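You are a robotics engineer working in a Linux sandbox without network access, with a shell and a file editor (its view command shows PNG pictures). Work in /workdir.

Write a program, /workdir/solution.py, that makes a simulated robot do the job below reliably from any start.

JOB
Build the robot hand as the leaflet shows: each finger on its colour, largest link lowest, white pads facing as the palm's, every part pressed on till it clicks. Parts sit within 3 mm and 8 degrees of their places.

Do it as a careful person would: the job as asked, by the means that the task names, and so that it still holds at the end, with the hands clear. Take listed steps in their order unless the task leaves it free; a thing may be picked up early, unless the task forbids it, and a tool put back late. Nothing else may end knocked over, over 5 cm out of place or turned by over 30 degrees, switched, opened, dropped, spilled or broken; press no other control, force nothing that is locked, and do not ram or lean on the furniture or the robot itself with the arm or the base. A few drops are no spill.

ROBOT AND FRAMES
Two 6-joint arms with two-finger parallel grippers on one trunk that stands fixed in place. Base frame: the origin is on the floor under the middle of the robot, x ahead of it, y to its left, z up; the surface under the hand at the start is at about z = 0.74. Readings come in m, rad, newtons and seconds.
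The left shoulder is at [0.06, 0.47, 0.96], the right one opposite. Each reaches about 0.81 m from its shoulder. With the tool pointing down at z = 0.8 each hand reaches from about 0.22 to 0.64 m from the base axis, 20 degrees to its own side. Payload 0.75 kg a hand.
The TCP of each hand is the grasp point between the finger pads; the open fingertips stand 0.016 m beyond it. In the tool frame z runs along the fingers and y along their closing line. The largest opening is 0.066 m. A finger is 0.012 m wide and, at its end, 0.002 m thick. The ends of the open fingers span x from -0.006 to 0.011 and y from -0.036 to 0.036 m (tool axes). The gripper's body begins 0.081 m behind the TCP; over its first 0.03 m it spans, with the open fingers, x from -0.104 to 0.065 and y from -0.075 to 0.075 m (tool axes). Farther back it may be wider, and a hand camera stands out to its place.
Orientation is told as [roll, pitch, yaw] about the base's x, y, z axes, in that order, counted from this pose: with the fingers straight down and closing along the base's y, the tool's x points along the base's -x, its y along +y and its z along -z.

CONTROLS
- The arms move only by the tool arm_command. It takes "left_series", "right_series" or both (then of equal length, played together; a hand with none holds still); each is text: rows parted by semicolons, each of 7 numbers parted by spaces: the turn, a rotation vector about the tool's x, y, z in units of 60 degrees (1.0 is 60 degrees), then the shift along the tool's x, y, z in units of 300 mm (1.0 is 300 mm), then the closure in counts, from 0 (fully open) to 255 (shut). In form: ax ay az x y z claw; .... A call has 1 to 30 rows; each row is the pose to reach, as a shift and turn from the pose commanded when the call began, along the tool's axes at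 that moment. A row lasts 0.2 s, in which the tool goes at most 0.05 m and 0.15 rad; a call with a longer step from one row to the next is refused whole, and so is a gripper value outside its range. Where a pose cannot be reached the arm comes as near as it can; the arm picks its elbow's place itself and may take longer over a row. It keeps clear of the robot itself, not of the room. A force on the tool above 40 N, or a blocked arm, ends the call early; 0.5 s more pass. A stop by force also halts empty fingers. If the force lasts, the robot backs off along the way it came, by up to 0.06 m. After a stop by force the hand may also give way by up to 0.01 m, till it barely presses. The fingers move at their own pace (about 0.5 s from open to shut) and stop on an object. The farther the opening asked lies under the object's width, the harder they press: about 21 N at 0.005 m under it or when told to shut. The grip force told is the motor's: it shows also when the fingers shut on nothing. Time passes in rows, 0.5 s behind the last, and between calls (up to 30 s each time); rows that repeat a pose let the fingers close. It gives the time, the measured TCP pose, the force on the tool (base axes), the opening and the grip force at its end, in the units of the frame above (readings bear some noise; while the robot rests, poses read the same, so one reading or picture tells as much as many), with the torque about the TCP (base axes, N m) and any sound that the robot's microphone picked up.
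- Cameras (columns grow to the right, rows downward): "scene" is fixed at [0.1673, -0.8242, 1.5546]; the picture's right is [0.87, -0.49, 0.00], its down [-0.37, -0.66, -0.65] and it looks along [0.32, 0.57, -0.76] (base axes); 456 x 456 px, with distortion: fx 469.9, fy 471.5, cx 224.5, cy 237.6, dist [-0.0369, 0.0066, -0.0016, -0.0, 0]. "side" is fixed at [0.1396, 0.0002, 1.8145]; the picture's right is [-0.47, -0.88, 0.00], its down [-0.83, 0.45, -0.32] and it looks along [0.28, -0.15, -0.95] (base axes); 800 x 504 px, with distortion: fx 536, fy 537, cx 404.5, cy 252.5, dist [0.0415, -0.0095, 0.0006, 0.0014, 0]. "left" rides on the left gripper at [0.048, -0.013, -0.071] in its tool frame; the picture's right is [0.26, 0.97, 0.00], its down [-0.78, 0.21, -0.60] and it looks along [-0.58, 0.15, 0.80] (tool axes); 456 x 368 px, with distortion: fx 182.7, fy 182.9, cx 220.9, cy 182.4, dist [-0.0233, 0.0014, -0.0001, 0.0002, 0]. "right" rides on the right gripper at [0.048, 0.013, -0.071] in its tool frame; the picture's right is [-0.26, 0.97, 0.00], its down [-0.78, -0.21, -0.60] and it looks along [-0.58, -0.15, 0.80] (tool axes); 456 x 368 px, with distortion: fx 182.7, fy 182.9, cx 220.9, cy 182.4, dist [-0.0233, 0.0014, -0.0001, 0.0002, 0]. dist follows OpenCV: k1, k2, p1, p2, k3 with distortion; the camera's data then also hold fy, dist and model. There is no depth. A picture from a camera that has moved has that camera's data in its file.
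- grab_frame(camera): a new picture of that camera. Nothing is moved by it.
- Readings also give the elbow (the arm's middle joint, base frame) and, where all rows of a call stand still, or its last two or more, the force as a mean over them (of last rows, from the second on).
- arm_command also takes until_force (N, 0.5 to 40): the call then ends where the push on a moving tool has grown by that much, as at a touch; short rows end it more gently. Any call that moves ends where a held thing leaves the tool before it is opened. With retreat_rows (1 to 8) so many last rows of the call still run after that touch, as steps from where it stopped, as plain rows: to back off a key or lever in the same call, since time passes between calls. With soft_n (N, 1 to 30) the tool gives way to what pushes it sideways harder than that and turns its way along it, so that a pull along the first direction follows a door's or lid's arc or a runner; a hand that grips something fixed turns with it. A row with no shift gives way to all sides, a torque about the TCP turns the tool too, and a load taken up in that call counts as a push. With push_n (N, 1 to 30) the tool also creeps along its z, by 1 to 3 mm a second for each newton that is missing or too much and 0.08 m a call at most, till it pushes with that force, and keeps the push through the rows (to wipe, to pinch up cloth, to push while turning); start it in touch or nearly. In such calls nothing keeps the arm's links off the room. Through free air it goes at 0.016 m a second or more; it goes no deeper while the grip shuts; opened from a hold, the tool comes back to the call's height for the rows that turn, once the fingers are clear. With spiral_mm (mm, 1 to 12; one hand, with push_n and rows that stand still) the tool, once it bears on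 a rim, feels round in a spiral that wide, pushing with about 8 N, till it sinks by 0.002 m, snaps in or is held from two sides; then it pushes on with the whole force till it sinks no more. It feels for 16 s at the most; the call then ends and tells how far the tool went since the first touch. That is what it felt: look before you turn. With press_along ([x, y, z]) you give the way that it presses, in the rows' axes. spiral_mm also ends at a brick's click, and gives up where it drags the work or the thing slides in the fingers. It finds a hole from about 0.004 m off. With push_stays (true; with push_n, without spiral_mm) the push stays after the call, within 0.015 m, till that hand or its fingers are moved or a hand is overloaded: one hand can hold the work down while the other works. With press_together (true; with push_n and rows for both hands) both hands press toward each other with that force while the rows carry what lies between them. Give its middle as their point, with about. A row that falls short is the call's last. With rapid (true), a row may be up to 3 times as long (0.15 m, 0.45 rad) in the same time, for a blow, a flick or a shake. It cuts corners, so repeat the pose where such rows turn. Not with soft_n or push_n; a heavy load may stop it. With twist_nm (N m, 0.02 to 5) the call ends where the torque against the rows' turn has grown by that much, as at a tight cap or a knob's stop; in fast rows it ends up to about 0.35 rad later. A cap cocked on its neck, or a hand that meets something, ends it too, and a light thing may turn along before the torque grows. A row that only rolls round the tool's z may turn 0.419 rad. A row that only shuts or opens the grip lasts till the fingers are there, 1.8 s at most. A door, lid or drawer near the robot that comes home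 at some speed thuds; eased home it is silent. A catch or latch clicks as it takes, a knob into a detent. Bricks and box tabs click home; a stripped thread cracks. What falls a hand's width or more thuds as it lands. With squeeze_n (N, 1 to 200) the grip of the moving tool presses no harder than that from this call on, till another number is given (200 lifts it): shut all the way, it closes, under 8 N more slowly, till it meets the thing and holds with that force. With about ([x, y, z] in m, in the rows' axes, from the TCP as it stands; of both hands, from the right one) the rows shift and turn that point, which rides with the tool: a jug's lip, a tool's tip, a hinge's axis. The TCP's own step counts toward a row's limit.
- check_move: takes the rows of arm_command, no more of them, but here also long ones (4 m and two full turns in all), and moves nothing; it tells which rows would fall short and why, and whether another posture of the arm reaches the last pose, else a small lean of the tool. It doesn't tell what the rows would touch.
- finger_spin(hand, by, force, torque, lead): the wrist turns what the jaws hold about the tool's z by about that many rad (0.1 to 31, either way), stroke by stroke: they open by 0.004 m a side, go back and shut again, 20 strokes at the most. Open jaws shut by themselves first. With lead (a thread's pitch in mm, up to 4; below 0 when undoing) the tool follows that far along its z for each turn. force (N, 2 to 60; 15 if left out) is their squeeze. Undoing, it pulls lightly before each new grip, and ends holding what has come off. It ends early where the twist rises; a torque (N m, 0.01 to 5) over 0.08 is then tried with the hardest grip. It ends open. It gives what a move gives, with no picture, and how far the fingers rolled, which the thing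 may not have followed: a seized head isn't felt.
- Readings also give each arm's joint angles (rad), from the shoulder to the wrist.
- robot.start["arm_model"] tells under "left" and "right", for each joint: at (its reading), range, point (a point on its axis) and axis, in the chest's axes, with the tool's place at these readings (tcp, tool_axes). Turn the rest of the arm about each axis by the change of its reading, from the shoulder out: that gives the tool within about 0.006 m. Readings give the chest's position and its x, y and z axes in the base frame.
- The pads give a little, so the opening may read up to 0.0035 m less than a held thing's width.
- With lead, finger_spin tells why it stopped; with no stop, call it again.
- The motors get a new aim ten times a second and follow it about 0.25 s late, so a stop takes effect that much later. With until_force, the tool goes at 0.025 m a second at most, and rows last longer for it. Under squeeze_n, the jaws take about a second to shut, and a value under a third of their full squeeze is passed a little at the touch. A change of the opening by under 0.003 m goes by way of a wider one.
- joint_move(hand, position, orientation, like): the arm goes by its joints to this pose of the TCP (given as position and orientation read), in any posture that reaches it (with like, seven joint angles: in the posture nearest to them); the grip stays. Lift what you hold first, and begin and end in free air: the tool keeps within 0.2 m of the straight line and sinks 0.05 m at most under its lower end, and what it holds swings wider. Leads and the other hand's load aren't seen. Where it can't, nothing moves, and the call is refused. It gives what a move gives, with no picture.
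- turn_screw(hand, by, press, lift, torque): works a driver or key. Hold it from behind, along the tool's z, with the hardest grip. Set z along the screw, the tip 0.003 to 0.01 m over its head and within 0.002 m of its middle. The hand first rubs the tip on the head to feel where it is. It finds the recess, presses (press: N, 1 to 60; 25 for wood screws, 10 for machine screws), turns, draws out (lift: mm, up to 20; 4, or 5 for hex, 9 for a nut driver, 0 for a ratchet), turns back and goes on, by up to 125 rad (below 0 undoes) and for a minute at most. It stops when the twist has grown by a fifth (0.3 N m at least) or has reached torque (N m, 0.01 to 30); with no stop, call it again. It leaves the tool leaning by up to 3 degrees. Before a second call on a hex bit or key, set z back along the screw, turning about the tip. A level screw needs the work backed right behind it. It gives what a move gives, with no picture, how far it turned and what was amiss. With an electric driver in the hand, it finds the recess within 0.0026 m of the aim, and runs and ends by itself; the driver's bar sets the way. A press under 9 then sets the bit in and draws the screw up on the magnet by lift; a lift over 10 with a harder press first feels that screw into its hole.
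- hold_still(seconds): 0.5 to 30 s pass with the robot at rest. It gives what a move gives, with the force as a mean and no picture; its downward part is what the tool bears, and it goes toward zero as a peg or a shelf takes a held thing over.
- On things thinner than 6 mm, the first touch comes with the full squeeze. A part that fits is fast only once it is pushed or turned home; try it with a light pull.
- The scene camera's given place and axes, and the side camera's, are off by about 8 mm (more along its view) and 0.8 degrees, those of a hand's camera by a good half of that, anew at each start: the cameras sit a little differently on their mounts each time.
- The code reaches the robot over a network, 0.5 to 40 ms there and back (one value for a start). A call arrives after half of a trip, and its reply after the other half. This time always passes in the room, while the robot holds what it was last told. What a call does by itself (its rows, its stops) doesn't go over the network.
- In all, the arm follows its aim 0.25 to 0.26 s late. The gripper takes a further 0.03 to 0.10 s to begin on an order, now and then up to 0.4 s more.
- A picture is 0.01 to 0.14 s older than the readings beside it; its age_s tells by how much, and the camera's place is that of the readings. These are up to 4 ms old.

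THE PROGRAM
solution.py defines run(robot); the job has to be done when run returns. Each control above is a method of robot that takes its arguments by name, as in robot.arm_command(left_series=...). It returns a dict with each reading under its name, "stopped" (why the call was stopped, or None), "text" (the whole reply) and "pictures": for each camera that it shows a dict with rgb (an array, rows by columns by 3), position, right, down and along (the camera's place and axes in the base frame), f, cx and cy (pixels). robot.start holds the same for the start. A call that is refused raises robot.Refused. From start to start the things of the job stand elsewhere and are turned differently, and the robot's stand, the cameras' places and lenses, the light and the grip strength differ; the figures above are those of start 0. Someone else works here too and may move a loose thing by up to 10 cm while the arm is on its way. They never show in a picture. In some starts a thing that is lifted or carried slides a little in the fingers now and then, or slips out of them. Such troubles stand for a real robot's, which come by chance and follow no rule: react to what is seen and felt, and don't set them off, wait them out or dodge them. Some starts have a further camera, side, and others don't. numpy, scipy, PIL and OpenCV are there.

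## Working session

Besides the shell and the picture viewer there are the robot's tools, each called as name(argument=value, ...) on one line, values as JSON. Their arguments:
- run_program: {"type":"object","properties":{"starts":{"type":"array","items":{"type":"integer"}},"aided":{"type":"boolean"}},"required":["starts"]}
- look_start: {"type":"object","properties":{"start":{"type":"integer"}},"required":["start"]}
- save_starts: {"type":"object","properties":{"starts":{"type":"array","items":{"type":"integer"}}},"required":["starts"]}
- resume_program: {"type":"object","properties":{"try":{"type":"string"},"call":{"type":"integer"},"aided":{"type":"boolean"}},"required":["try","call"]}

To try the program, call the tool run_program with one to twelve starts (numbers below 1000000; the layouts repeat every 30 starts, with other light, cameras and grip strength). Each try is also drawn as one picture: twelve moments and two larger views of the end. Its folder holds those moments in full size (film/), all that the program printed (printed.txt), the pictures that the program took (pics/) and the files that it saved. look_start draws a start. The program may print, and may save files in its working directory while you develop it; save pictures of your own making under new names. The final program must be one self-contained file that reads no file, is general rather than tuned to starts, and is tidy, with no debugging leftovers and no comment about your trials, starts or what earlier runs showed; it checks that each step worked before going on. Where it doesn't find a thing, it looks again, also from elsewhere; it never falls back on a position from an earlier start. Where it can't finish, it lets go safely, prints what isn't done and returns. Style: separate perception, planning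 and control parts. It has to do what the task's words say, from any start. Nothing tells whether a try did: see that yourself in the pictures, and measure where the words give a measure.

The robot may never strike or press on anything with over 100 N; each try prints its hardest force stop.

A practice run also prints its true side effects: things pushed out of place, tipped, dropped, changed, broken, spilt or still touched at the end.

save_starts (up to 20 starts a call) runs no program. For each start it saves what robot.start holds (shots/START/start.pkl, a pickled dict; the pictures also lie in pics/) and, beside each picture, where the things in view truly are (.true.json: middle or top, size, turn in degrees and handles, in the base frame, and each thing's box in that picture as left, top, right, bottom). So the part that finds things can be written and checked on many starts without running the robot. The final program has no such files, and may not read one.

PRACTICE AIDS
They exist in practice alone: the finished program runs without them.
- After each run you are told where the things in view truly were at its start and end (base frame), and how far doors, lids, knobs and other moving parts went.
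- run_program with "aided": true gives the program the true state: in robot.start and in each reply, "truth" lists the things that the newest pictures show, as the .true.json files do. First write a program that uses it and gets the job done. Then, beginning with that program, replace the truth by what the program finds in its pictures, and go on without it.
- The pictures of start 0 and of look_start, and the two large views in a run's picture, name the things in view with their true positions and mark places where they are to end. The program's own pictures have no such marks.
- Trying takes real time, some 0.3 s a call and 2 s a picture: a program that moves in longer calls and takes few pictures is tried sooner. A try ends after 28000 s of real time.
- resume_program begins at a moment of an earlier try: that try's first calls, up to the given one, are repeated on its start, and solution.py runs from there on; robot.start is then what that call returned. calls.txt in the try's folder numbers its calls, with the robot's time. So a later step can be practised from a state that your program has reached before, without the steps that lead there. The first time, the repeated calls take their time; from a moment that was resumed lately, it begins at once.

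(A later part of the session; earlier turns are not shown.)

```bash
cd /workdir && cat src/60_job.py
```

```text
# ======================================================================================================================
# The job
# ======================================================================================================================

PARKED = {side: backward(side, frame((0.33, y, 1.06), DOWN)) for side, y in zip(SIDES, (0.5, -0.5))}
STEPS_PER_LAYER, PROBES = 36, 7
RIM = PEG - 0.0005      # how high over its seat a part bears on the top of the peg
SURE_VOTES = 16
STRAIGHT, TOLERANCE = 0.0018, 0.003     # how far beside its place a fingertip is left, and how far it may be


class Impasse(Exception):
    """The job cannot be finished."""


class Job:
    def __init__(self, robot):
        self.arms = {side: Arm(robot, side) for side in SIDES}
        self.bench = None
        self.sightings = []
        self.setbacks = collections.Counter()

    # ---- Getting about -----------------------------------------------------------------------------------------------

    def obstacles(self):
        return Obstacles(self.bench.bodies() if self.bench else [(unseen_shape(), np.eye(4))])

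    def travel(self, arm, posture):
        load, arm.bias = (arm.part.shape, arm.held) if arm.part else None, arm.bias / 3
        arm.follow(route(arm.side, arm.joints, posture, max(arm.gap, arm.opening), self.obstacles(), load))

    def is_parked(self, arm):
        return np.abs(arm.joints - PARKED[arm.side]).max() < 0.2

    def park(self, arm):
        if not self.is_parked(arm):
            self.travel(arm, PARKED[arm.side])

    def go(self, arm, posture):
        """Takes the arm to a posture, with the other arm out of its way."""
        for other in self.arms.values():
            if other is not arm:
                self.park(other)
        self.travel(arm, posture)

    # ---- Looking -----------------------------------------------------------------------------------------------------

    def look_at(self, target, distances, slope=25 * DEGREE, bearing=None):
        """Brings a camera to see the target, at about this slope from the upright. Gives the arm, or None."""
        options = []
        for arm in self.arms.values():
            postures, eyes = viewpoints(arm.side, target, distances)
            sights = unit(eyes - target)
            costs = (strain(postures) + 0.3 * np.abs(postures - arm.joints).max(1) + 0.3 * self.is_parked(arm)
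                     + 2 * np.abs(np.arccos(sights[:, 2]) - slope) + 3 * length(eyes - target))
            if bearing is not None:
                costs -= 4 * np.abs(sights @ bearing)
            options += zip(costs, itertools.repeat(arm), postures, eyes)
        obstacles = self.obstacles()
        screens = [body for body in self.bench.bodies() if length(body[1][:3, 3] - target) > 0.04] if self.bench else []
        for _, arm, posture, eye in sorted(options, key=lambda option: option[0])[:250]:
            hidden = cast(screens, eye, unit(target - eye)[None])[0][0] < length(target - eye) - 0.02
            if not hidden and obstacles.room(arm.side, posture, OPEN_GAP) > 0.025:
                arm.opening = OPEN_GAP
                self.go(arm, posture)
                return arm
        return None

    def observe(self, arm):
        view = arm.view()
        return view, self.bench.observe(view, arm.bodies)

    def shoot_palm(self, arm, shots):
        """Takes a picture for the survey. Gives the palm's pose if it shows the palm."""
        picture = arm.picture()
        if arm.mount_share < 0.97:
            mount, share = find_eye(picture, arm.side, arm.gap)
            if share > arm.mount_share:
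                arm.eye, arm.mount, arm.mount_share = mount, mount, share
        view = View(picture, arm.tool @ arm.eye)
        palm = find_palm(view, arm.jaws)
        shots.append((arm, arm.reading, view, palm is not None))
        if palm is not None:
            self.sightings.append(Sighting(arm.side, arm.reading, inverse(view.camera) @ palm, palm_shape().centre))
        return palm

    def circle_palm(self):
        """Finds the palm, and looks at it from many sides with both hands. Gives the shots."""
        shots = []
        for y, x in itertools.product((-0.05, 0.15, -0.25, 0.35, -0.45), (0.42, 0.32)):
            arm = self.look_at(np.array([x, y, TABLE + 0.06]), (0.3, 0.38))
            palm = self.shoot_palm(arm, shots) if arm else None
            if palm is not None:
                break
        else:
            raise Impasse("the palm is not to be seen")
        obstacles = self.obstacles()
        for arm in sorted(self.arms.values(), key=self.is_parked):
            postures, _ = viewpoints(arm.side, apply(palm, palm_shape().centre), (0.24, 0.32))
            postures = postures[[obstacles.room(arm.side, posture, OPEN_GAP) > 0.025 for posture in postures]]
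            for posture in spread_out(postures, 8):
                self.go(arm, posture)
                self.shoot_palm(arm, shots)
        return shots

    def survey(self):
        """Finds the cameras' mounts, the palm, the joints' zero errors, the leaflet and the parts."""
        def posed(arm, reading, view, _):
            tool = forward(arm.side, reading + arm.errors)
            view.camera = tool @ arm.eye
            return view, [(jaws_shape(round(OPEN_GAP * 1000)), tool)]

        for arm in self.arms.values():
            arm.synchronise()
        shots = self.circle_palm()
        palm, middle = self.calibrate(), palm_shape().centre
        for arm, reading, *rest in [shot for shot in shots if not shot[3]]:
            view, hand = posed(arm, reading, *rest)
            motion, share = find_assembly(view, [(palm_shape(), palm)], hand, apply(palm, middle), 0.012)
            if share > 0.6 and view.inside(view.project(apply(palm, middle))):
                self.sightings.append(Sighting(arm.side, reading, inverse(view.camera) @ motion @ palm, middle))
        palm = self.calibrate()
        for aside in (-0.25, 0.25, 0, None):
            views = [posed(*shot) for shot in shots]
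            masks = [(view, view.open_mask(hand + [(palm_shape(), palm)])) for view, hand in views]
            leaflet = find_leaflet(masks, palm)
            if leaflet is not None or aside is None:
                break
            arm = self.look_at(palm[:3, 3] + (0.2, aside, 0), (0.34, 0.42), 45 * DEGREE)
            if arm:
                self.shoot_palm(arm, shots)
        self.bench = Bench(palm, leaflet)
        for view, hand in views:
            self.bench.observe(view, hand)
        self.search(lambda: self.bench.complete(3), palm[:3, 3])
        note_bench(self, "survey")

    def calibrate(self):
        errors, eyes, palm = calibrate(self.sightings, {side: arm.mount for side, arm in self.arms.items()})
        for side, arm in self.arms.items():
            arm.errors, arm.eye = errors[side], eyes[side]
        if self.bench:
            self.bench.move_palm(palm)
        note_calibration(self, palm)
        return palm

    def search(self, found, near):
        """Looks at the places on the table that have not been sighted, the nearest first, till found() holds."""
        bench = self.bench
        while not found() and not bench.sighted.all():
            cell = np.where(bench.sighted, np.inf, length(bench.cells - near)).argmin()
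            bench.sighted[cell], place = True, bench.cells[cell]
            covered = min(shape.clearance(apply(inverse(pose), [place]))[0] for shape, pose in bench.fixtures) < 0.01
            arm = None if covered else self.look_at(place, (0.26, 0.34))
            if arm:
                self.observe(arm)

    def study(self, part):
        """Looks at a part slantwise from two sides, to tell for sure what it is and how it rests."""
        looks, bearing = [], part.pose[:3, 1 if part.upright else 2]
        for _ in range(2):
            arm = self.look_at(part.centre, (0.15, 0.19, 0.25), 45 * DEGREE, bearing)
            if arm is None:
                break
            view, mask = self.observe(arm)
            if part not in self.bench.loose:
                return
            looks.append((view, mask, [arm.jaws] + self.bench.bodies(but=part)))
            bearing = unit(np.cross(Z, view.eye - part.centre))
        if looks:
            identify(looks, part)
        part.doubtful, part.studied = False, True
        note("studied", str(part), 1000 * part.centre, part.upright, part.votes)

    def look_in_hand(self, arm, view, others):
        """Finds how the part sits in the jaws now."""
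        pose, share = find_in_hand(view, *arm.bodies, others, not arm.grasp.square)
        note_in_hand(arm, pose, share)
        if share > 0.4:
            arm.held = inverse(arm.tool) @ pose
        arm.grasp = grasp_in_hand(arm.grasp, arm.part.kind, arm.held)

    def look_at_seat(self, arm, seat):
        """Finds how the part sits in the jaws, and where its seat is: by all that is built, then by its support."""
        bench, view = self.bench, arm.view()
        offset, share = find_assembly(view, bench.assembly, arm.bodies, seat[:3, 3])
        note("assembly", share, 1000 * (offset @ seat - seat)[:3, 3], np.degrees(turn_of(offset[:3, :3])))
        if share > 0.7:
            point = apply(inverse(bench.palm), seat[:3, 3])
            self.sightings.append(Sighting(arm.side, arm.reading, inverse(view.camera) @ offset @ bench.palm, point))
        bodies = moved(bench.assembly, offset)
        self.look_in_hand(arm, view, bodies)
        below = [i for i, part in enumerate(bench.seated, 1) if length((part.pose - seat)[:2, 3]) < 0.02]
        if below:
            lean, share = fit(view, [bodies.pop(below[-1])], arm.bodies + bodies, shift=(0.003, 0.003, 0.0003),
                              turn=(0.025, 0.025, 0.015), reach=6, pivot=seat[:3, 3])
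            note("support", share, 1000 * (lean @ offset @ seat - offset @ seat)[:3, 3])
            offset = lean @ offset if share > 0.6 else offset
        return frame(apply(offset, seat[:3, 3]), turned(Z * turn_of(offset[:3, :3])[2]) @ seat[:3, :3])

    def inspect(self):
        """Looks at the hand slantwise from several sides, and finds how each finger leans."""
        bench, looks = self.bench, []
        fingers = [bench.finger(colour) for colour in COLOURS]
        for bearing in (X + Y, X - Y, Y):
            arm = self.look_at(apply(bench.palm, (0.025, 0, 0.13)), (0.2, 0.25, 0.3), 55 * DEGREE, unit(bearing))
            if arm:
                view = arm.view()
                leans = find_leans(view, bench.assembly[0], [[part.body for part in its] for its in fingers], arm.bodies)
                looks.append([(view.eye, *lean) for lean in leans])
        for colour, finger, its_looks in zip(COLOURS, fingers, zip(*looks)):
            bench.lean(colour, joint_shift(finger[-1].centre, its_looks))
            note_lean(self, colour, its_looks)

    # ---- Handling a part ---------------------------------------------------------------------------------------------

    def plan(self, part, colour, later=None, keep=None, held=None):
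        def surcharge(grasp):
            return self.setbacks[grasp] + 0.2 * self.is_parked(self.arms[grasp.side]) - 0.6 * (grasp is keep)

        return plan(self.bench, part, seat_of(self.bench.palm, colour, part.kind), surcharge, held, later)

    def approach(self, part, colour, step, later):
        """Hovers over the part and plans anew from what the camera shows, till the plan holds. Gives it, or None."""
        name = str(part)
        for _ in range(4):
            arm = self.arms[step.grasp.side]
            posture = backward(arm.side, hovering(step.source @ step.grasp.tool))
            arm.opening = OPEN_GAP if self.obstacles().room(arm.side, posture, OPEN_GAP) > 0.008 else step.grasp.gap
            self.go(arm, posture)
            part.weight *= 0.3
            view, mask = self.observe(arm)
            if part not in self.bench.loose or str(part) != name:
                return None
            share = examine(view, mask, part, [arm.jaws] + self.bench.bodies(but=part))
            unsure = part.upright and part.kind is not FINGERTIP and part.votes[1:].max() > -SURE_VOTES
            if part.doubtful or not part.studied and (unsure or share < 0.5):
                note("doubt", name, part.doubtful, unsure, share)
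                self.study(part)
                return None
            if share < 0.3:
                self.setbacks[step.grasp] += 1
            else:
                part.weight = max(part.weight, 20 * share)
            step = self.plan(part, colour, later, keep=step.grasp)
            if step is None:
                return None
            off = inverse(arm.tool) @ hovering(step.source @ step.grasp.tool)
            near = step.grasp.side == arm.side and length(off[:3, 3]) < 0.025 and length(turn_of(off[:3, :3])) < 0.3
            if share >= 0.3 and near:
                return step
        return None

    def pick(self, arm, part, step):
        grip = step.source @ step.grasp.tool
        note_step(self, part, step)
        top = apply(part.pose, part.shape.corners)[:, 2].max() - apply(grip, PINCH)[2]
        arm.opening = step.grasp.gap
        arm.come_down(raised(grip, max(top - 0.006, 0.015)), 0.0025)
        arm.move(grip, GENTLE, free=False)
        note_state(arm, "grip", grip, PINCH)
        if arm.miss(grip)[2] > 0.006:
            raise Mishap("the jaws came down on something")
        arm.set_jaws(0)
        if not step.grasp.width - 0.0035 < arm.gap < step.grasp.span + 0.002:
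            raise Mishap("the jaws did not meet the part's width")
        self.bench.loose.remove(part)
        arm.part, arm.grasp, arm.held = part, step.grasp, inverse(arm.tool) @ step.source
        arm.held[1, 3] = inverse(step.grasp.tool)[1, 3]
        arm.move(raised(grip, HOVER))

    def let_go(self, arm, height):
        arm.relax()
        arm.part = None
        arm.set_jaws(arm.grasp.gap)
        arm.move(raised(arm.tool, height))

    def put_down(self, arm, spot):
        part, goal = arm.part, spot @ inverse(arm.held)
        self.bench.shunned.append(spot[:3, 3])
        arm.move(raised(goal, 0.01))
        arm.move(raised(goal, -0.002), GENTLE, free=False)
        note_state(arm, "down", goal, arm.held[:3, 3])
        if arm.miss(goal)[2] > 0.008:
            raise Mishap("the part does not come down on the table")
        self.bench.shunned.pop()
        part.pose = resting(part.kind, spot[:3, :3], apply(arm.tool @ arm.held, part.shape.centre))
        part.doubtful, part.studied = not part.upright, False
        self.bench.loose.append(part)
        self.let_go(arm, HOVER)

    def seat(self, arm, seat, seen):
        """Feels for the peg round the place where the seat was seen, till the part clicks on. Whether it did."""
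        part, grasp, tried, rim = arm.part, arm.grasp, [], None
        for _ in range(PROBES):
            goal, foot = seen @ inverse(arm.held), arm.held[:3, 3]
            if rim is not None:
                ray = unit(arm.tool[:3, :3] @ (arm.eye[:3, 3] - foot))
                rise = np.clip(apply(rim, foot)[2] - seen[2, 3] - RIM, -0.004, 0.004)
                aim = next_aim(seen[:3, 3] + rise * ray / max(ray[2], 0.7), [apply(tool, foot) for tool in tried])
                goal = frame(aim - seen[:3, 3]) @ goal
                note("retry", 1000 * rise, 1000 * (aim - seen[:3, 3]))
            if arm.press_on(goal):
                part.pose = seat
                self.bench.seated.append(part)
                self.let_go(arm, PEEP)
                return True
            rim = arm.tool
            tried.append(goal)
            arm.move(raised(goal, 0.022))
            seen = self.look_at_seat(arm, seat)
            if not arm.grasp.square or has_slid(grasp, arm.grasp):
                break
        arm.move(raised(arm.tool, PEEP))
        return False

    def deliver(self, arm, colour, step, later=None):
        """Brings the held part to the step's target; to another, if it has slid, won't click or the spot is taken."""
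        part = arm.part
        for _ in range(6):
            if step is None:
                break
            goal = step.target @ inverse(arm.held)
            self.go(arm, backward(arm.side, raised(goal, PEEP) if step.final else hovering(goal)))
            if step.final:
                seen = self.look_at_seat(arm, step.target)
                if not has_slid(step.grasp, arm.grasp):
                    if self.seat(arm, step.target, seen):
                        return
                    self.setbacks[step.grasp] += 1
                    arm.grasp.square = False
            else:
                view = arm.view()
                self.look_in_hand(arm, view, self.bench.bodies())
                self.bench.observe(view, arm.bodies)
                if not has_slid(step.grasp, arm.grasp) and self.obstacles().clearance(part.shape, step.target) > 0.015:
                    return self.put_down(arm, step.target)
            step = self.plan(part, colour, later, held=arm.grasp)
            note("replanned", step and (step.final, step.cost))
        raise Mishap("there is no place for the held part")

    def carry(self, part, colour, step, later=None):
        """Takes the part one step further."""
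        step = self.approach(part, colour, step, later)
        if step:
            arm = self.arms[step.grasp.side]
            try:
                self.pick(arm, part, step)
            except Mishap:
                self.setbacks[step.grasp] += 1
                part.doubtful = True
                raise
            self.deliver(arm, colour, step, later)

    def straighten(self, colour):
        """Takes a leaning finger by its tip, brings it upright and presses it down."""
        bench, tip = self.bench, self.bench.finger(colour)[-1]
        others = Obstacles([body for body in bench.bodies() if body[1] is not tip.pose])
        stances = Stances(square_grasps(tip.kind), alike(tip.kind, tip.pose), others, PEEP)
        step = best_step(stances.charged(lambda grasp: self.setbacks[grasp]), stances)
        if step is None:
            return
        arm, grip, shift = self.arms[step.grasp.side], step.source @ step.grasp.tool, -bench.offset_of(colour)
        note_step(self, tip, step)
        self.setbacks[step.grasp] += 0.5
        arm.opening = step.grasp.gap
        self.go(arm, backward(arm.side, raised(grip, PEEP)))
        offset, share = find_assembly(arm.view(), bench.assembly, arm.bodies, tip.centre)
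        note("assembly", share, 1000 * (apply(offset, tip.centre) - tip.centre), 1000 * shift)
        grip = frame(apply(offset, tip.centre) - tip.centre) @ grip
        arm.come_down(grip, 0.0012)
        arm.set_jaws(0)
        arm.move(frame(shift) @ grip, GENTLE, free=False)
        note_state(arm, "shifted", grip, PINCH)
        arm.press(FLATTEN)
        note_state(arm, "pressed", grip, PINCH)
        bench.lean(colour, shift)
        arm.grasp = step.grasp
        self.let_go(arm, PEEP)

    def recover(self):
        """After a mishap: frees the arms, and stands down the part that one may still hold."""
        for arm in self.arms.values():
            if arm.part and arm.gap < arm.grasp.width - 0.008:
                self.bench.lost_at[str(arm.part)], arm.part = arm.tool[:3, 3], None
            if arm.part is None and arm.opening == 0:
                arm.opening = min(arm.gap + 2 * JAW_SPARE, OPEN_GAP) if arm.gap > 0.015 else OPEN_GAP / 2
            if not self.is_parked(arm):
                arm.set_jaws(arm.opening)
                arm.lift(0.04)
                arm.synchronise()
        if self.bench:
            self.bench.tumbled = True
        for arm in self.arms.values():
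            if arm.part:
                arm.grasp = dataclasses.replace(arm.grasp, square=False)
                colour = self.bench.fingers_for(arm.part)[0]
                self.deliver(arm, colour, self.plan(arm.part, colour, held=arm.grasp))

    def attempt(self, task, *arguments):
        """Does a task; after a mishap, brings the arms back into a state from which work can go on."""
        for action in [functools.partial(task, *arguments)] + [self.recover] * 4:
            try:
                return action()
            except Mishap as mishap:
                note("MISHAP", mishap)
                last = mishap
        raise Impasse(last)

    # ---- The order of work -------------------------------------------------------------------------------------------

    def make_room(self):
        """Moves away one part that the growing fingers would put out of reach. Whether there was none."""
        bench = self.bench
        for part in sorted(bench.wanted(), key=lambda part: -part.weight):
            if length(part.centre - bench.palm[:3, 3]) > 0.3:
                continue
            later, now = obstacles_at_turn_of(bench, part), Obstacles(bench.bodies(but=part))
            cost = taking_cost(part, later, square_grasps(part.kind))
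            if cost > 2.5 and cost >= taking_cost(part, now, square_grasps(part.kind)) + 1:
                note("room", str(part), 1000 * part.centre, float(cost), float(part.weight))
                colour = bench.fingers_for(part)[0]
                step = self.plan(part, colour, later)
                if step:
                    self.carry(part, colour, step, later)
                    return False
                if not part.studied:
                    self.study(part)
                    return False
        return True

    def clear_round(self, part):
        """Moves away the nearest loose part that can be taken, if one is near. Whether one was."""
        bench = self.bench
        for other in sorted(bench.wanted(), key=lambda other: length(other.centre - part.centre)):
            if other is not part and length(other.centre - part.centre) < 0.14:
                colour, later = bench.fingers_for(other)[0], Obstacles(bench.bodies(but=other))
                step = self.plan(other, colour, later)
                if step:
                    self.carry(other, colour, step, later)
                    return True
        return False

    def advance(self, kind):
        """Does the next thing for this layer."""
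        bench = self.bench
        for colour in bench.open_seats(kind):
            steps = [(self.plan(part, colour), part) for part in bench.candidates(kind, colour)]
            steps = [(step, part) for step, part in steps if step]
            if steps:
                step, part = min(steps, key=lambda pair: pair[0].cost)
                return self.study(part) if part.doubtful else self.carry(part, colour, step)
            if not bench.candidates(kind, colour):
                return self.look_for(kind, colour)
        stuck = [part for part in bench.wanted() if part.kind is kind]
        for part in stuck:
            if not part.studied:
                return self.study(part)
        if not any(self.clear_round(part) for part in stuck):
            min(stuck, key=lambda part: part.weight).hopeless = True

    def look_for(self, kind, colour):
        """Searches the table for a part that is missing; then has a closer look at all that might be it."""
        bench, name = self.bench, str(Part(kind, colour, None))
        bench.sighted[:], bench.tumbled = False, True
        self.search(lambda: bench.candidates(kind, colour), bench.lost_at.get(name, bench.palm[:3, 3]))
        for part in list(bench.loose):
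            alike_in_colour = part.colour == (WHITE if kind is FINGERTIP else colour)
            if alike_in_colour and part in bench.loose and not bench.candidates(kind, colour):
                part.hopeless = False
                self.study(part)
        if not bench.candidates(kind, colour):
            self.setbacks[name] += 1
            if self.setbacks[name] > 1:
                raise Impasse(f"no {name} is to be found within reach")

    def build_layer(self, kind):
        for _ in range(STEPS_PER_LAYER // 3):
            if self.attempt(self.make_room):
                break
        for _ in range(STEPS_PER_LAYER):
            if self.bench.open_seats(kind):
                self.attempt(self.advance, kind)
        if self.bench.open_seats(kind):
            raise Impasse(f"not every {kind.name} would go on")
        self.calibrate()
        note_bench(self, kind.name)

    def true_up(self):
        """Checks the finished hand, and straightens the fingers that lean."""
        for rounds_left in (3, 2, 1, 0):
            self.attempt(self.inspect)
            offsets = {colour: length(self.bench.offset_of(colour)) for colour in COLOURS}
            leaning = [colour for colour in COLOURS if offsets[colour] > (STRAIGHT if rounds_left else TOLERANCE)]
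            if not leaning:
                return
            for colour in leaning if rounds_left else []:
                self.attempt(self.straighten, colour)
        raise Impasse(f"the {COLOURS[leaning[0]]} finger leans")

    def build(self):
        for _ in range(3):
            if self.bench is None:
                self.attempt(self.survey)
        if self.bench is None:
            raise Impasse("the arms are hindered in looking round")
        for kind in LAYERS:
            self.build_layer(kind)
        self.true_up()

    def finish(self):
        """Leaves the hands empty and clear of the work."""
        for arm in sorted(self.arms.values(), key=lambda arm: arm.part is None):
            if arm.part:
                with contextlib.suppress(Mishap):
                    arm.lower_to_touch()
                with contextlib.suppress(Mishap):
                    self.let_go(arm, HOVER)
            for _ in range(2):
                with contextlib.suppress(Mishap, Impasse):
                    self.attempt(self.park, arm)

    def undone(self):
        """The parts that are not on the hand."""
        return [f"{COLOURS[colour]} {kind.name}" for kind in LAYERS
                for colour in (self.bench.open_seats(kind) if self.bench else COLOURS)]


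def run(robot):
    job = Job(robot)
    try:
        job.build()
        print("The hand is built.")
    except Impasse as impasse:
        print(f"Not done: {impasse}. Parts that are not on the hand: {', '.join(job.undone()) or 'none'}.")
    job.finish()
```

```bash
cd /workdir && cat src/50_control.py src/90_debug.py
```

```text
# ======================================================================================================================
# Control
# ======================================================================================================================

# The joints are soft. Each sags under the hand's weight (rad per m of lever), and trails its command by its play.
STIFFNESS = np.array([50.0, 250.0, 170.0, 40.0, 120.0, 20.0])      # N m per rad
SAG = np.array([0, 0.042, 0.029, 0.04, 0.02, 0])
PLAY = np.array([0.0025, 0.0025, 0.0036, 0.001, 0.0024, 0.002])
PLAY_BY_LEVER = np.array([0, 0.024, 0.015, 0.06, 0.04, 0])
FAST, SLOW, GENTLE = 0.046, 0.02, 0.006     # metres per row
PRESSES, FLATTEN = (7, 11, 15, 19, 23, 27), 14      # newtons


class Mishap(Exception):
    """A move was cut short, or did not get where it should."""


def torques(side, joints, point, force):
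    """What a force on a point of the tool frame does to each joint."""
    elbow, wrist, tool, axes = arm_frames(side, joints)
    levers = apply(tool, point) - np.array([SHOULDERS[side]] * 2 + [elbow] + [wrist] * 3)
    return (axes * np.cross(levers, force)).sum(1)


class Arm:
    """One arm. Its postures and poses are the true ones: the readings with the joints' zero errors put right."""

    def __init__(self, robot, side):
        self.robot, self.side = robot, side
        self.errors, self.eye = np.zeros(6), nominal_eye(side)
        self.mount, self.mount_share = self.eye, 0.0
        self.bias, self.trend = np.zeros(6), np.zeros(6)
        self.opening, self.clicked = OPEN_GAP, False
        self.part, self.grasp, self.held = None, None, None     # what it holds, how, and that pose in the tool frame
        self.take(robot.start)
        self.command = self.reading

    def read(self, pose):
        return backward(self.side, pose, UPPER_ARM + FOREARM - 1e-5)

    def call(self, control, **arguments):
        try:
            reply = control(**arguments)
        except self.robot.Refused as refusal:
            raise Mishap(refusal) from refusal
        self.take(reply)
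        return reply

    def take(self, reply):
        self.gap, self.force = reply[f"{self.side}_finger_gap"], np.array(reply[f"{self.side}_ft_force"])
        rotation = Rotation.from_euler("xyz", reply[f"{self.side}_orientation"]).as_matrix() @ DOWN
        self.reading = self.read(frame(reply[f"{self.side}_position"], rotation))

    @property
    def joints(self):
        return self.reading + self.errors

    @property
    def tool(self):
        return forward(self.side, self.joints)

    @property
    def jaws(self):
        return jaws_shape(round(self.gap * 1000, 1)), self.tool

    @property
    def bodies(self):
        return [self.jaws] + ([(self.part.shape, self.tool @ self.held)] if self.part else [])

    def picture(self):
        picture = self.robot.grab_frame(camera=self.side)["pictures"][self.side]
        self.reading = self.read(camera_of(picture) @ inverse(nominal_eye(self.side)))
        note_picture(self, picture)
        return picture

    def view(self):
        picture = self.picture()
        return View(picture, self.tool @ self.eye)

    def synchronise(self):
        """Gives the arm an absolute command, a little over where it is, for the relative rows to start from."""
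        higher = rise(self.side, self.reading, forward(self.side, self.reading)[2, 3] + 0.01)[-1]
        pose = forward(self.side, np.clip(higher, LOWEST - 0.03, HIGHEST + 0.03))
        orientation = Rotation.from_matrix(pose[:3, :3] @ DOWN).as_euler("xyz").tolist()
        self.call(self.robot.joint_move, hand=self.side, position=pose[:3, 3].tolist(), orientation=orientation,
                  like=np.insert(self.reading, 2, 0).tolist())
        self.command = self.read(pose)

    def send(self, commands, pace, rest=1):
        """Plays joint commands as rows of even length, at the present opening, and listens for a click."""
        commands = densified(np.vstack([self.command, commands]), 0.05)
        poses = np.array([forward(self.side, command) for command in commands])
        turns = [length(turn_of(b[:3, :3] @ a[:3, :3].T)) for a, b in zip(poses, poses[1:])]
        steps = np.maximum(length(np.diff(poses[:, :3, 3], axis=0)) / pace, np.array(turns) / min(5 * pace, 0.135))
        along = np.concatenate([[0], np.cumsum(steps + 1e-9)])
        marks = np.append(np.linspace(0, along[-1], int(along[-1]) + 2)[1:], [along[-1]] * rest)
        rows = np.column_stack([np.interp(marks, along, joint) for joint in commands.T])
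        claw = round(255 * (1 - self.opening / OPEN_GAP))
        for chunk in np.array_split(rows, (len(rows) + 29) // 30):
            shifts = [inverse(forward(self.side, self.command)) @ forward(self.side, row) for row in chunk]
            numbers = [(*turn_of(shift[:3, :3]) / (60 * DEGREE), *shift[:3, 3] / 0.3) for shift in shifts]
            series = ";".join(" ".join(f"{x:.6f}" for x in row) + f" {claw}" for row in numbers)
            reply = self.call(self.robot.arm_command, **{f"{self.side}_series": series})
            self.command = chunk[-1]
            note_move(self, len(chunk), reply)
            self.clicked |= "snap" in reply["text"] or "click" in reply["text"]
            if reply["stopped"] or "out of reach" in reply["text"]:
                self.command, self.trend = self.reading, np.zeros(6)
                raise Mishap(reply["stopped"] or "a pose is out of the arm's reach")

    def command_for(self, joints):
        """The command under which the joints come to rest in this posture, if they keep their present trend."""
        levers = torques(self.side, joints, -Z * HAND / 2, -Z)
        return joints - self.errors + self.bias - SAG * levers + self.trend * (PLAY + PLAY_BY_LEVER * np.abs(levers))

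    def follow(self, path, pace=FAST, free=True):
        """Goes through the postures, taking up each joint's play where it turns round.

        What a move through free air misses its end by is made up for in the next ones.
        """
        commands, last = [], self.joints
        for before, joints in zip([last, *path], path):
            moves = np.abs(joints - last) > 0.001
            self.trend, last = np.where(moves, np.sign(joints - last), self.trend), np.where(moves, joints, last)
            commands += [self.command_for(before), self.command_for(joints)]
        self.send(commands, pace)
        note_goal(self, path[-1], free)
        if free:
            self.bias = self.bias + 0.8 * np.clip(path[-1] - self.joints, -0.02, 0.02)

    def move(self, pose, pace=SLOW, free=True):
        self.follow(straight(self.side, self.tool, pose), pace, free)

    def lift(self, height):
        self.follow(rise(self.side, self.joints, self.tool[2, 3] + height), SLOW, free=False)

    def miss(self, pose, point=PINCH):
        return apply(self.tool, point) - apply(pose, point)

    def come_down(self, pose, within, point=PINCH):
        """Comes down on the pose from above, again if this point of the tool frame ends farther beside it than that."""
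        for _ in range(3):
            self.move(raised(pose, 0.011))
            self.move(pose, GENTLE)
            if length(self.miss(pose, point)[:2]) < within:
                return
        if length(self.miss(pose, point)) > 0.005:
            raise Mishap("the arm does not get to its pose")

    def press(self, force, sink=0.0):
        """Changes the command so that the tool, once it has sunk by so much, pushes straight down with this force."""
        lack = torques(self.side, self.joints, PINCH, self.force - force * Z) / STIFFNESS
        self.send([self.command + lack + self.read(raised(self.tool, -sink)) - self.joints], GENTLE, rest=2)

    def press_on(self, goal):
        """Lowers the held part over its peg and presses ever harder. Whether it clicked; it gives up on the rim."""
        foot, self.clicked = self.held[:3, 3], False
        self.come_down(raised(goal, PEG + 0.005), 0.0012, foot)
        note_state(self, "above", goal, foot)
        self.move(raised(goal, 0.005), GENTLE, free=False)
        note_state(self, "on peg", goal, foot)
        lowest = self.miss(goal, foot)
        for force in PRESSES:
            self.press(force, np.clip(lowest[2], 0, 0.003))
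            note_state(self, f"press {force} {self.clicked}", goal, foot)
            miss = self.miss(goal, foot)
            if self.clicked:
                self.press(FLATTEN)
                note_state(self, "flatten", goal, foot)
                return True
            if length(miss[:2]) > 0.006 or miss[2] < -0.007:
                break
            if miss[2] < lowest[2] - 0.001:
                lowest = miss
            elif miss[2] > (0.0045 if force > 16 else 0.007) or length((miss - lowest)[:2]) > 0.002 and miss[2] > 0.003:
                break
        return False

    def lower_to_touch(self):
        """Goes straight down till the tool, or what it holds, bears on something."""
        for _ in range(40):
            if self.force[2] > 8 or min(apply(pose, shape.corners)[:, 2].min() for shape, pose in self.bodies) < TABLE:
                return
            self.move(raised(self.tool, -0.006), GENTLE, free=False)

    def relax(self):
        """Takes off all push."""
        self.trend = np.zeros(6)
        self.send([self.command_for(self.joints)], SLOW)

    def set_jaws(self, opening):
        self.opening = min(opening, OPEN_GAP)
        self.send([self.command], SLOW)


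# ---- development logging ----
import pickle, time, traceback
np.set_printoptions(linewidth=220, suppress=True, precision=1)
_LOG = open('log.txt', 'w', buffering=1); _DATA = open('data.pkl', 'wb'); _T0 = time.time(); _S = dict(t=0, n=0, pic=0, truth={})
def note(*a):
    print('%4.0f %5.1f c%d p%d' % (time.time() - _T0, _S['t'], _S['n'], _S['pic']), *[('%.2f' % x if isinstance(x, float) else x) for x in a], file=_LOG)
def _dump(*a): pickle.dump(a, _DATA); _DATA.flush()
def note_picture(arm, picture):
    job = _S['job']; b = job.bench; _S['pic'] += 1
    pic = dict(picture); pic['rgb'] = cv2.imencode('.png', picture['rgb'])[1]
    pp = lambda L: [(p.kind.name, p.colour, p.pose, p.weight, p.votes) for p in L]
    _dump('pic', _S['pic'], arm.side, pic, arm.reading, arm.errors, arm.eye, arm.gap, arm.part and (arm.part.kind.name, arm.part.colour, arm.held),
          b and (b.palm, b.leaflet, pp(b.loose), pp(b.seated)), _S['last'].get('truth'))
def note_move(arm, n, r):
    extra = [l for l in r['text'].split('\n') if l.strip() and not l.startswith(('left_', 'right_', 'chest', 'time_s', 'left joints', 'right joints', 'stops so far'))]
    if extra: note('  reply', extra)
    _dump('move', _S['n'], arm.side, arm.command, arm.reading, arm.trend, arm.bias, r[arm.side + '_ft_force'], r[arm.side + '_wrist_torque'], arm.gap, n, extra)
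def note_goal(arm, q, free):
    _dump('goal', _S['n'], arm.side, q - arm.errors, arm.reading, free)
def note_state(arm, tag, goal, foot):
    note('  ', tag, 1000 * arm.miss(goal, foot), np.degrees(turn_of(arm.tool[:3, :3] @ goal[:3, :3].T)), 'F', arm.force)
def note_step(job, part, step):
    g = step.grasp; R = g.tool[:3, :3] @ DOWN
    note('STEP', str(part), g.side, 'final' if step.final else 'relay', 'cost %.1f' % step.cost, 'face %.0f tilt %.0f h %.0f' % (np.degrees(heading(R[:, 1])) - 90, np.degrees(np.arctan2(-R[2, 0], R[2, 2])), 1000 * apply(g.tool, PINCH)[2]), 1000 * part.centre, '' if g.square else 'ASKEW %s' % g.tool[:3, 1].round(2).tolist(), 'upright' if part.upright else 'LYING', part.votes)
def note_bench(job, tag):
    b = job.bench
    note('BENCH', tag, 'leaflet', None if b.leaflet is None else (1000 * b.leaflet[:2, 3], round(np.degrees(heading(b.leaflet[:3, 0])))), '; '.join('%s %s w%.0f' % (p, (1000 * p.centre[:2]).round(), p.weight) for p in b.loose))
def note_in_hand(arm, pose, share):
    h = inverse(arm.tool) @ pose; c = arm.part.shape.centre
    note('in hand', float(share), 1000 * (apply(h, c) - apply(arm.held, c)), np.degrees(turn_of(h[:3, :3] @ arm.held[:3, :3].T)), 'gap %.1f' % (1000 * arm.gap))
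def note_calibration(job, palm):
    r = collections.defaultdict(list)
    for s in job.sightings:
        a = job.arms[s.side]; r[s.side].append(1000 * length(apply(forward(s.side, s.reading + a.errors) @ a.eye @ s.palm, s.point) - apply(palm, s.point)))
    note('calibrated', *['%s n%d med %.1f max %.1f %s' % (k[0], len(v), np.median(v), max(v), np.degrees(job.arms[k].errors)) for k, v in r.items()], 1000 * palm[:3, 3])
def note_lean(job, colour, looks):
    tip = job.bench.finger(colour)[-1]
    note('lean', COLOURS[colour], 1000 * job.bench.offset_of(colour)[:2], *['%s %.2f' % (1000 * (apply(m, tip.centre) - tip.centre), s) for e, m, s in looks])
def note_truth(names=('fingertip',)):
    note('truth', [(t['name'][:9], t['centre'], t['tilt']) for t in _S['last'].get('truth', []) if t['name'] in names])
def load_state(job, path):
    st = pickle.load(open(path, 'rb')); KN = {k.name: k for k in LAYERS}; b = st['bench']
    job.bench = Bench(b[0], b[1]); job.bench.loose, job.bench.seated = [[Part(KN[k], c, p, w, v) for k, c, p, w, v in L] for L in b[2:4]]
    for k, c in st.get('add', []):
        job.bench.seated.append(Part(KN[k], WHITE if k == 'fingertip' else c, seat_of(b[0], c, KN[k])))
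    for side, a in job.arms.items():
        a.errors, a.eye = st[side]; a.mount = a.eye; a.mount_share = 1; a.synchronise()
    job.calibrate = lambda: None
class _Spy:
    def __init__(s, robot): s._r = robot
    def __getattr__(s, k):
        v = getattr(s._r, k)
        if k in ('start', 'Refused'): return v
        def f(**kw):
            if _S['n'] > 900: raise RuntimeError('call cap')
            r = v(**kw); _S['n'] += 1; _S['t'] = r.get('time_s', _S['t']); _S['last'] = r
            return r
        return f
_run, _init = run, Job.__init__
def _init2(self, robot): _S['job'] = self; _init(self, robot)
Job.__init__ = _init2
def run(robot):
    try: _run(_Spy(robot))
    except Exception: note(traceback.format_exc()); print(traceback.format_exc()[-600:])
    note('END cpu %.0f' % time.process_time())
```

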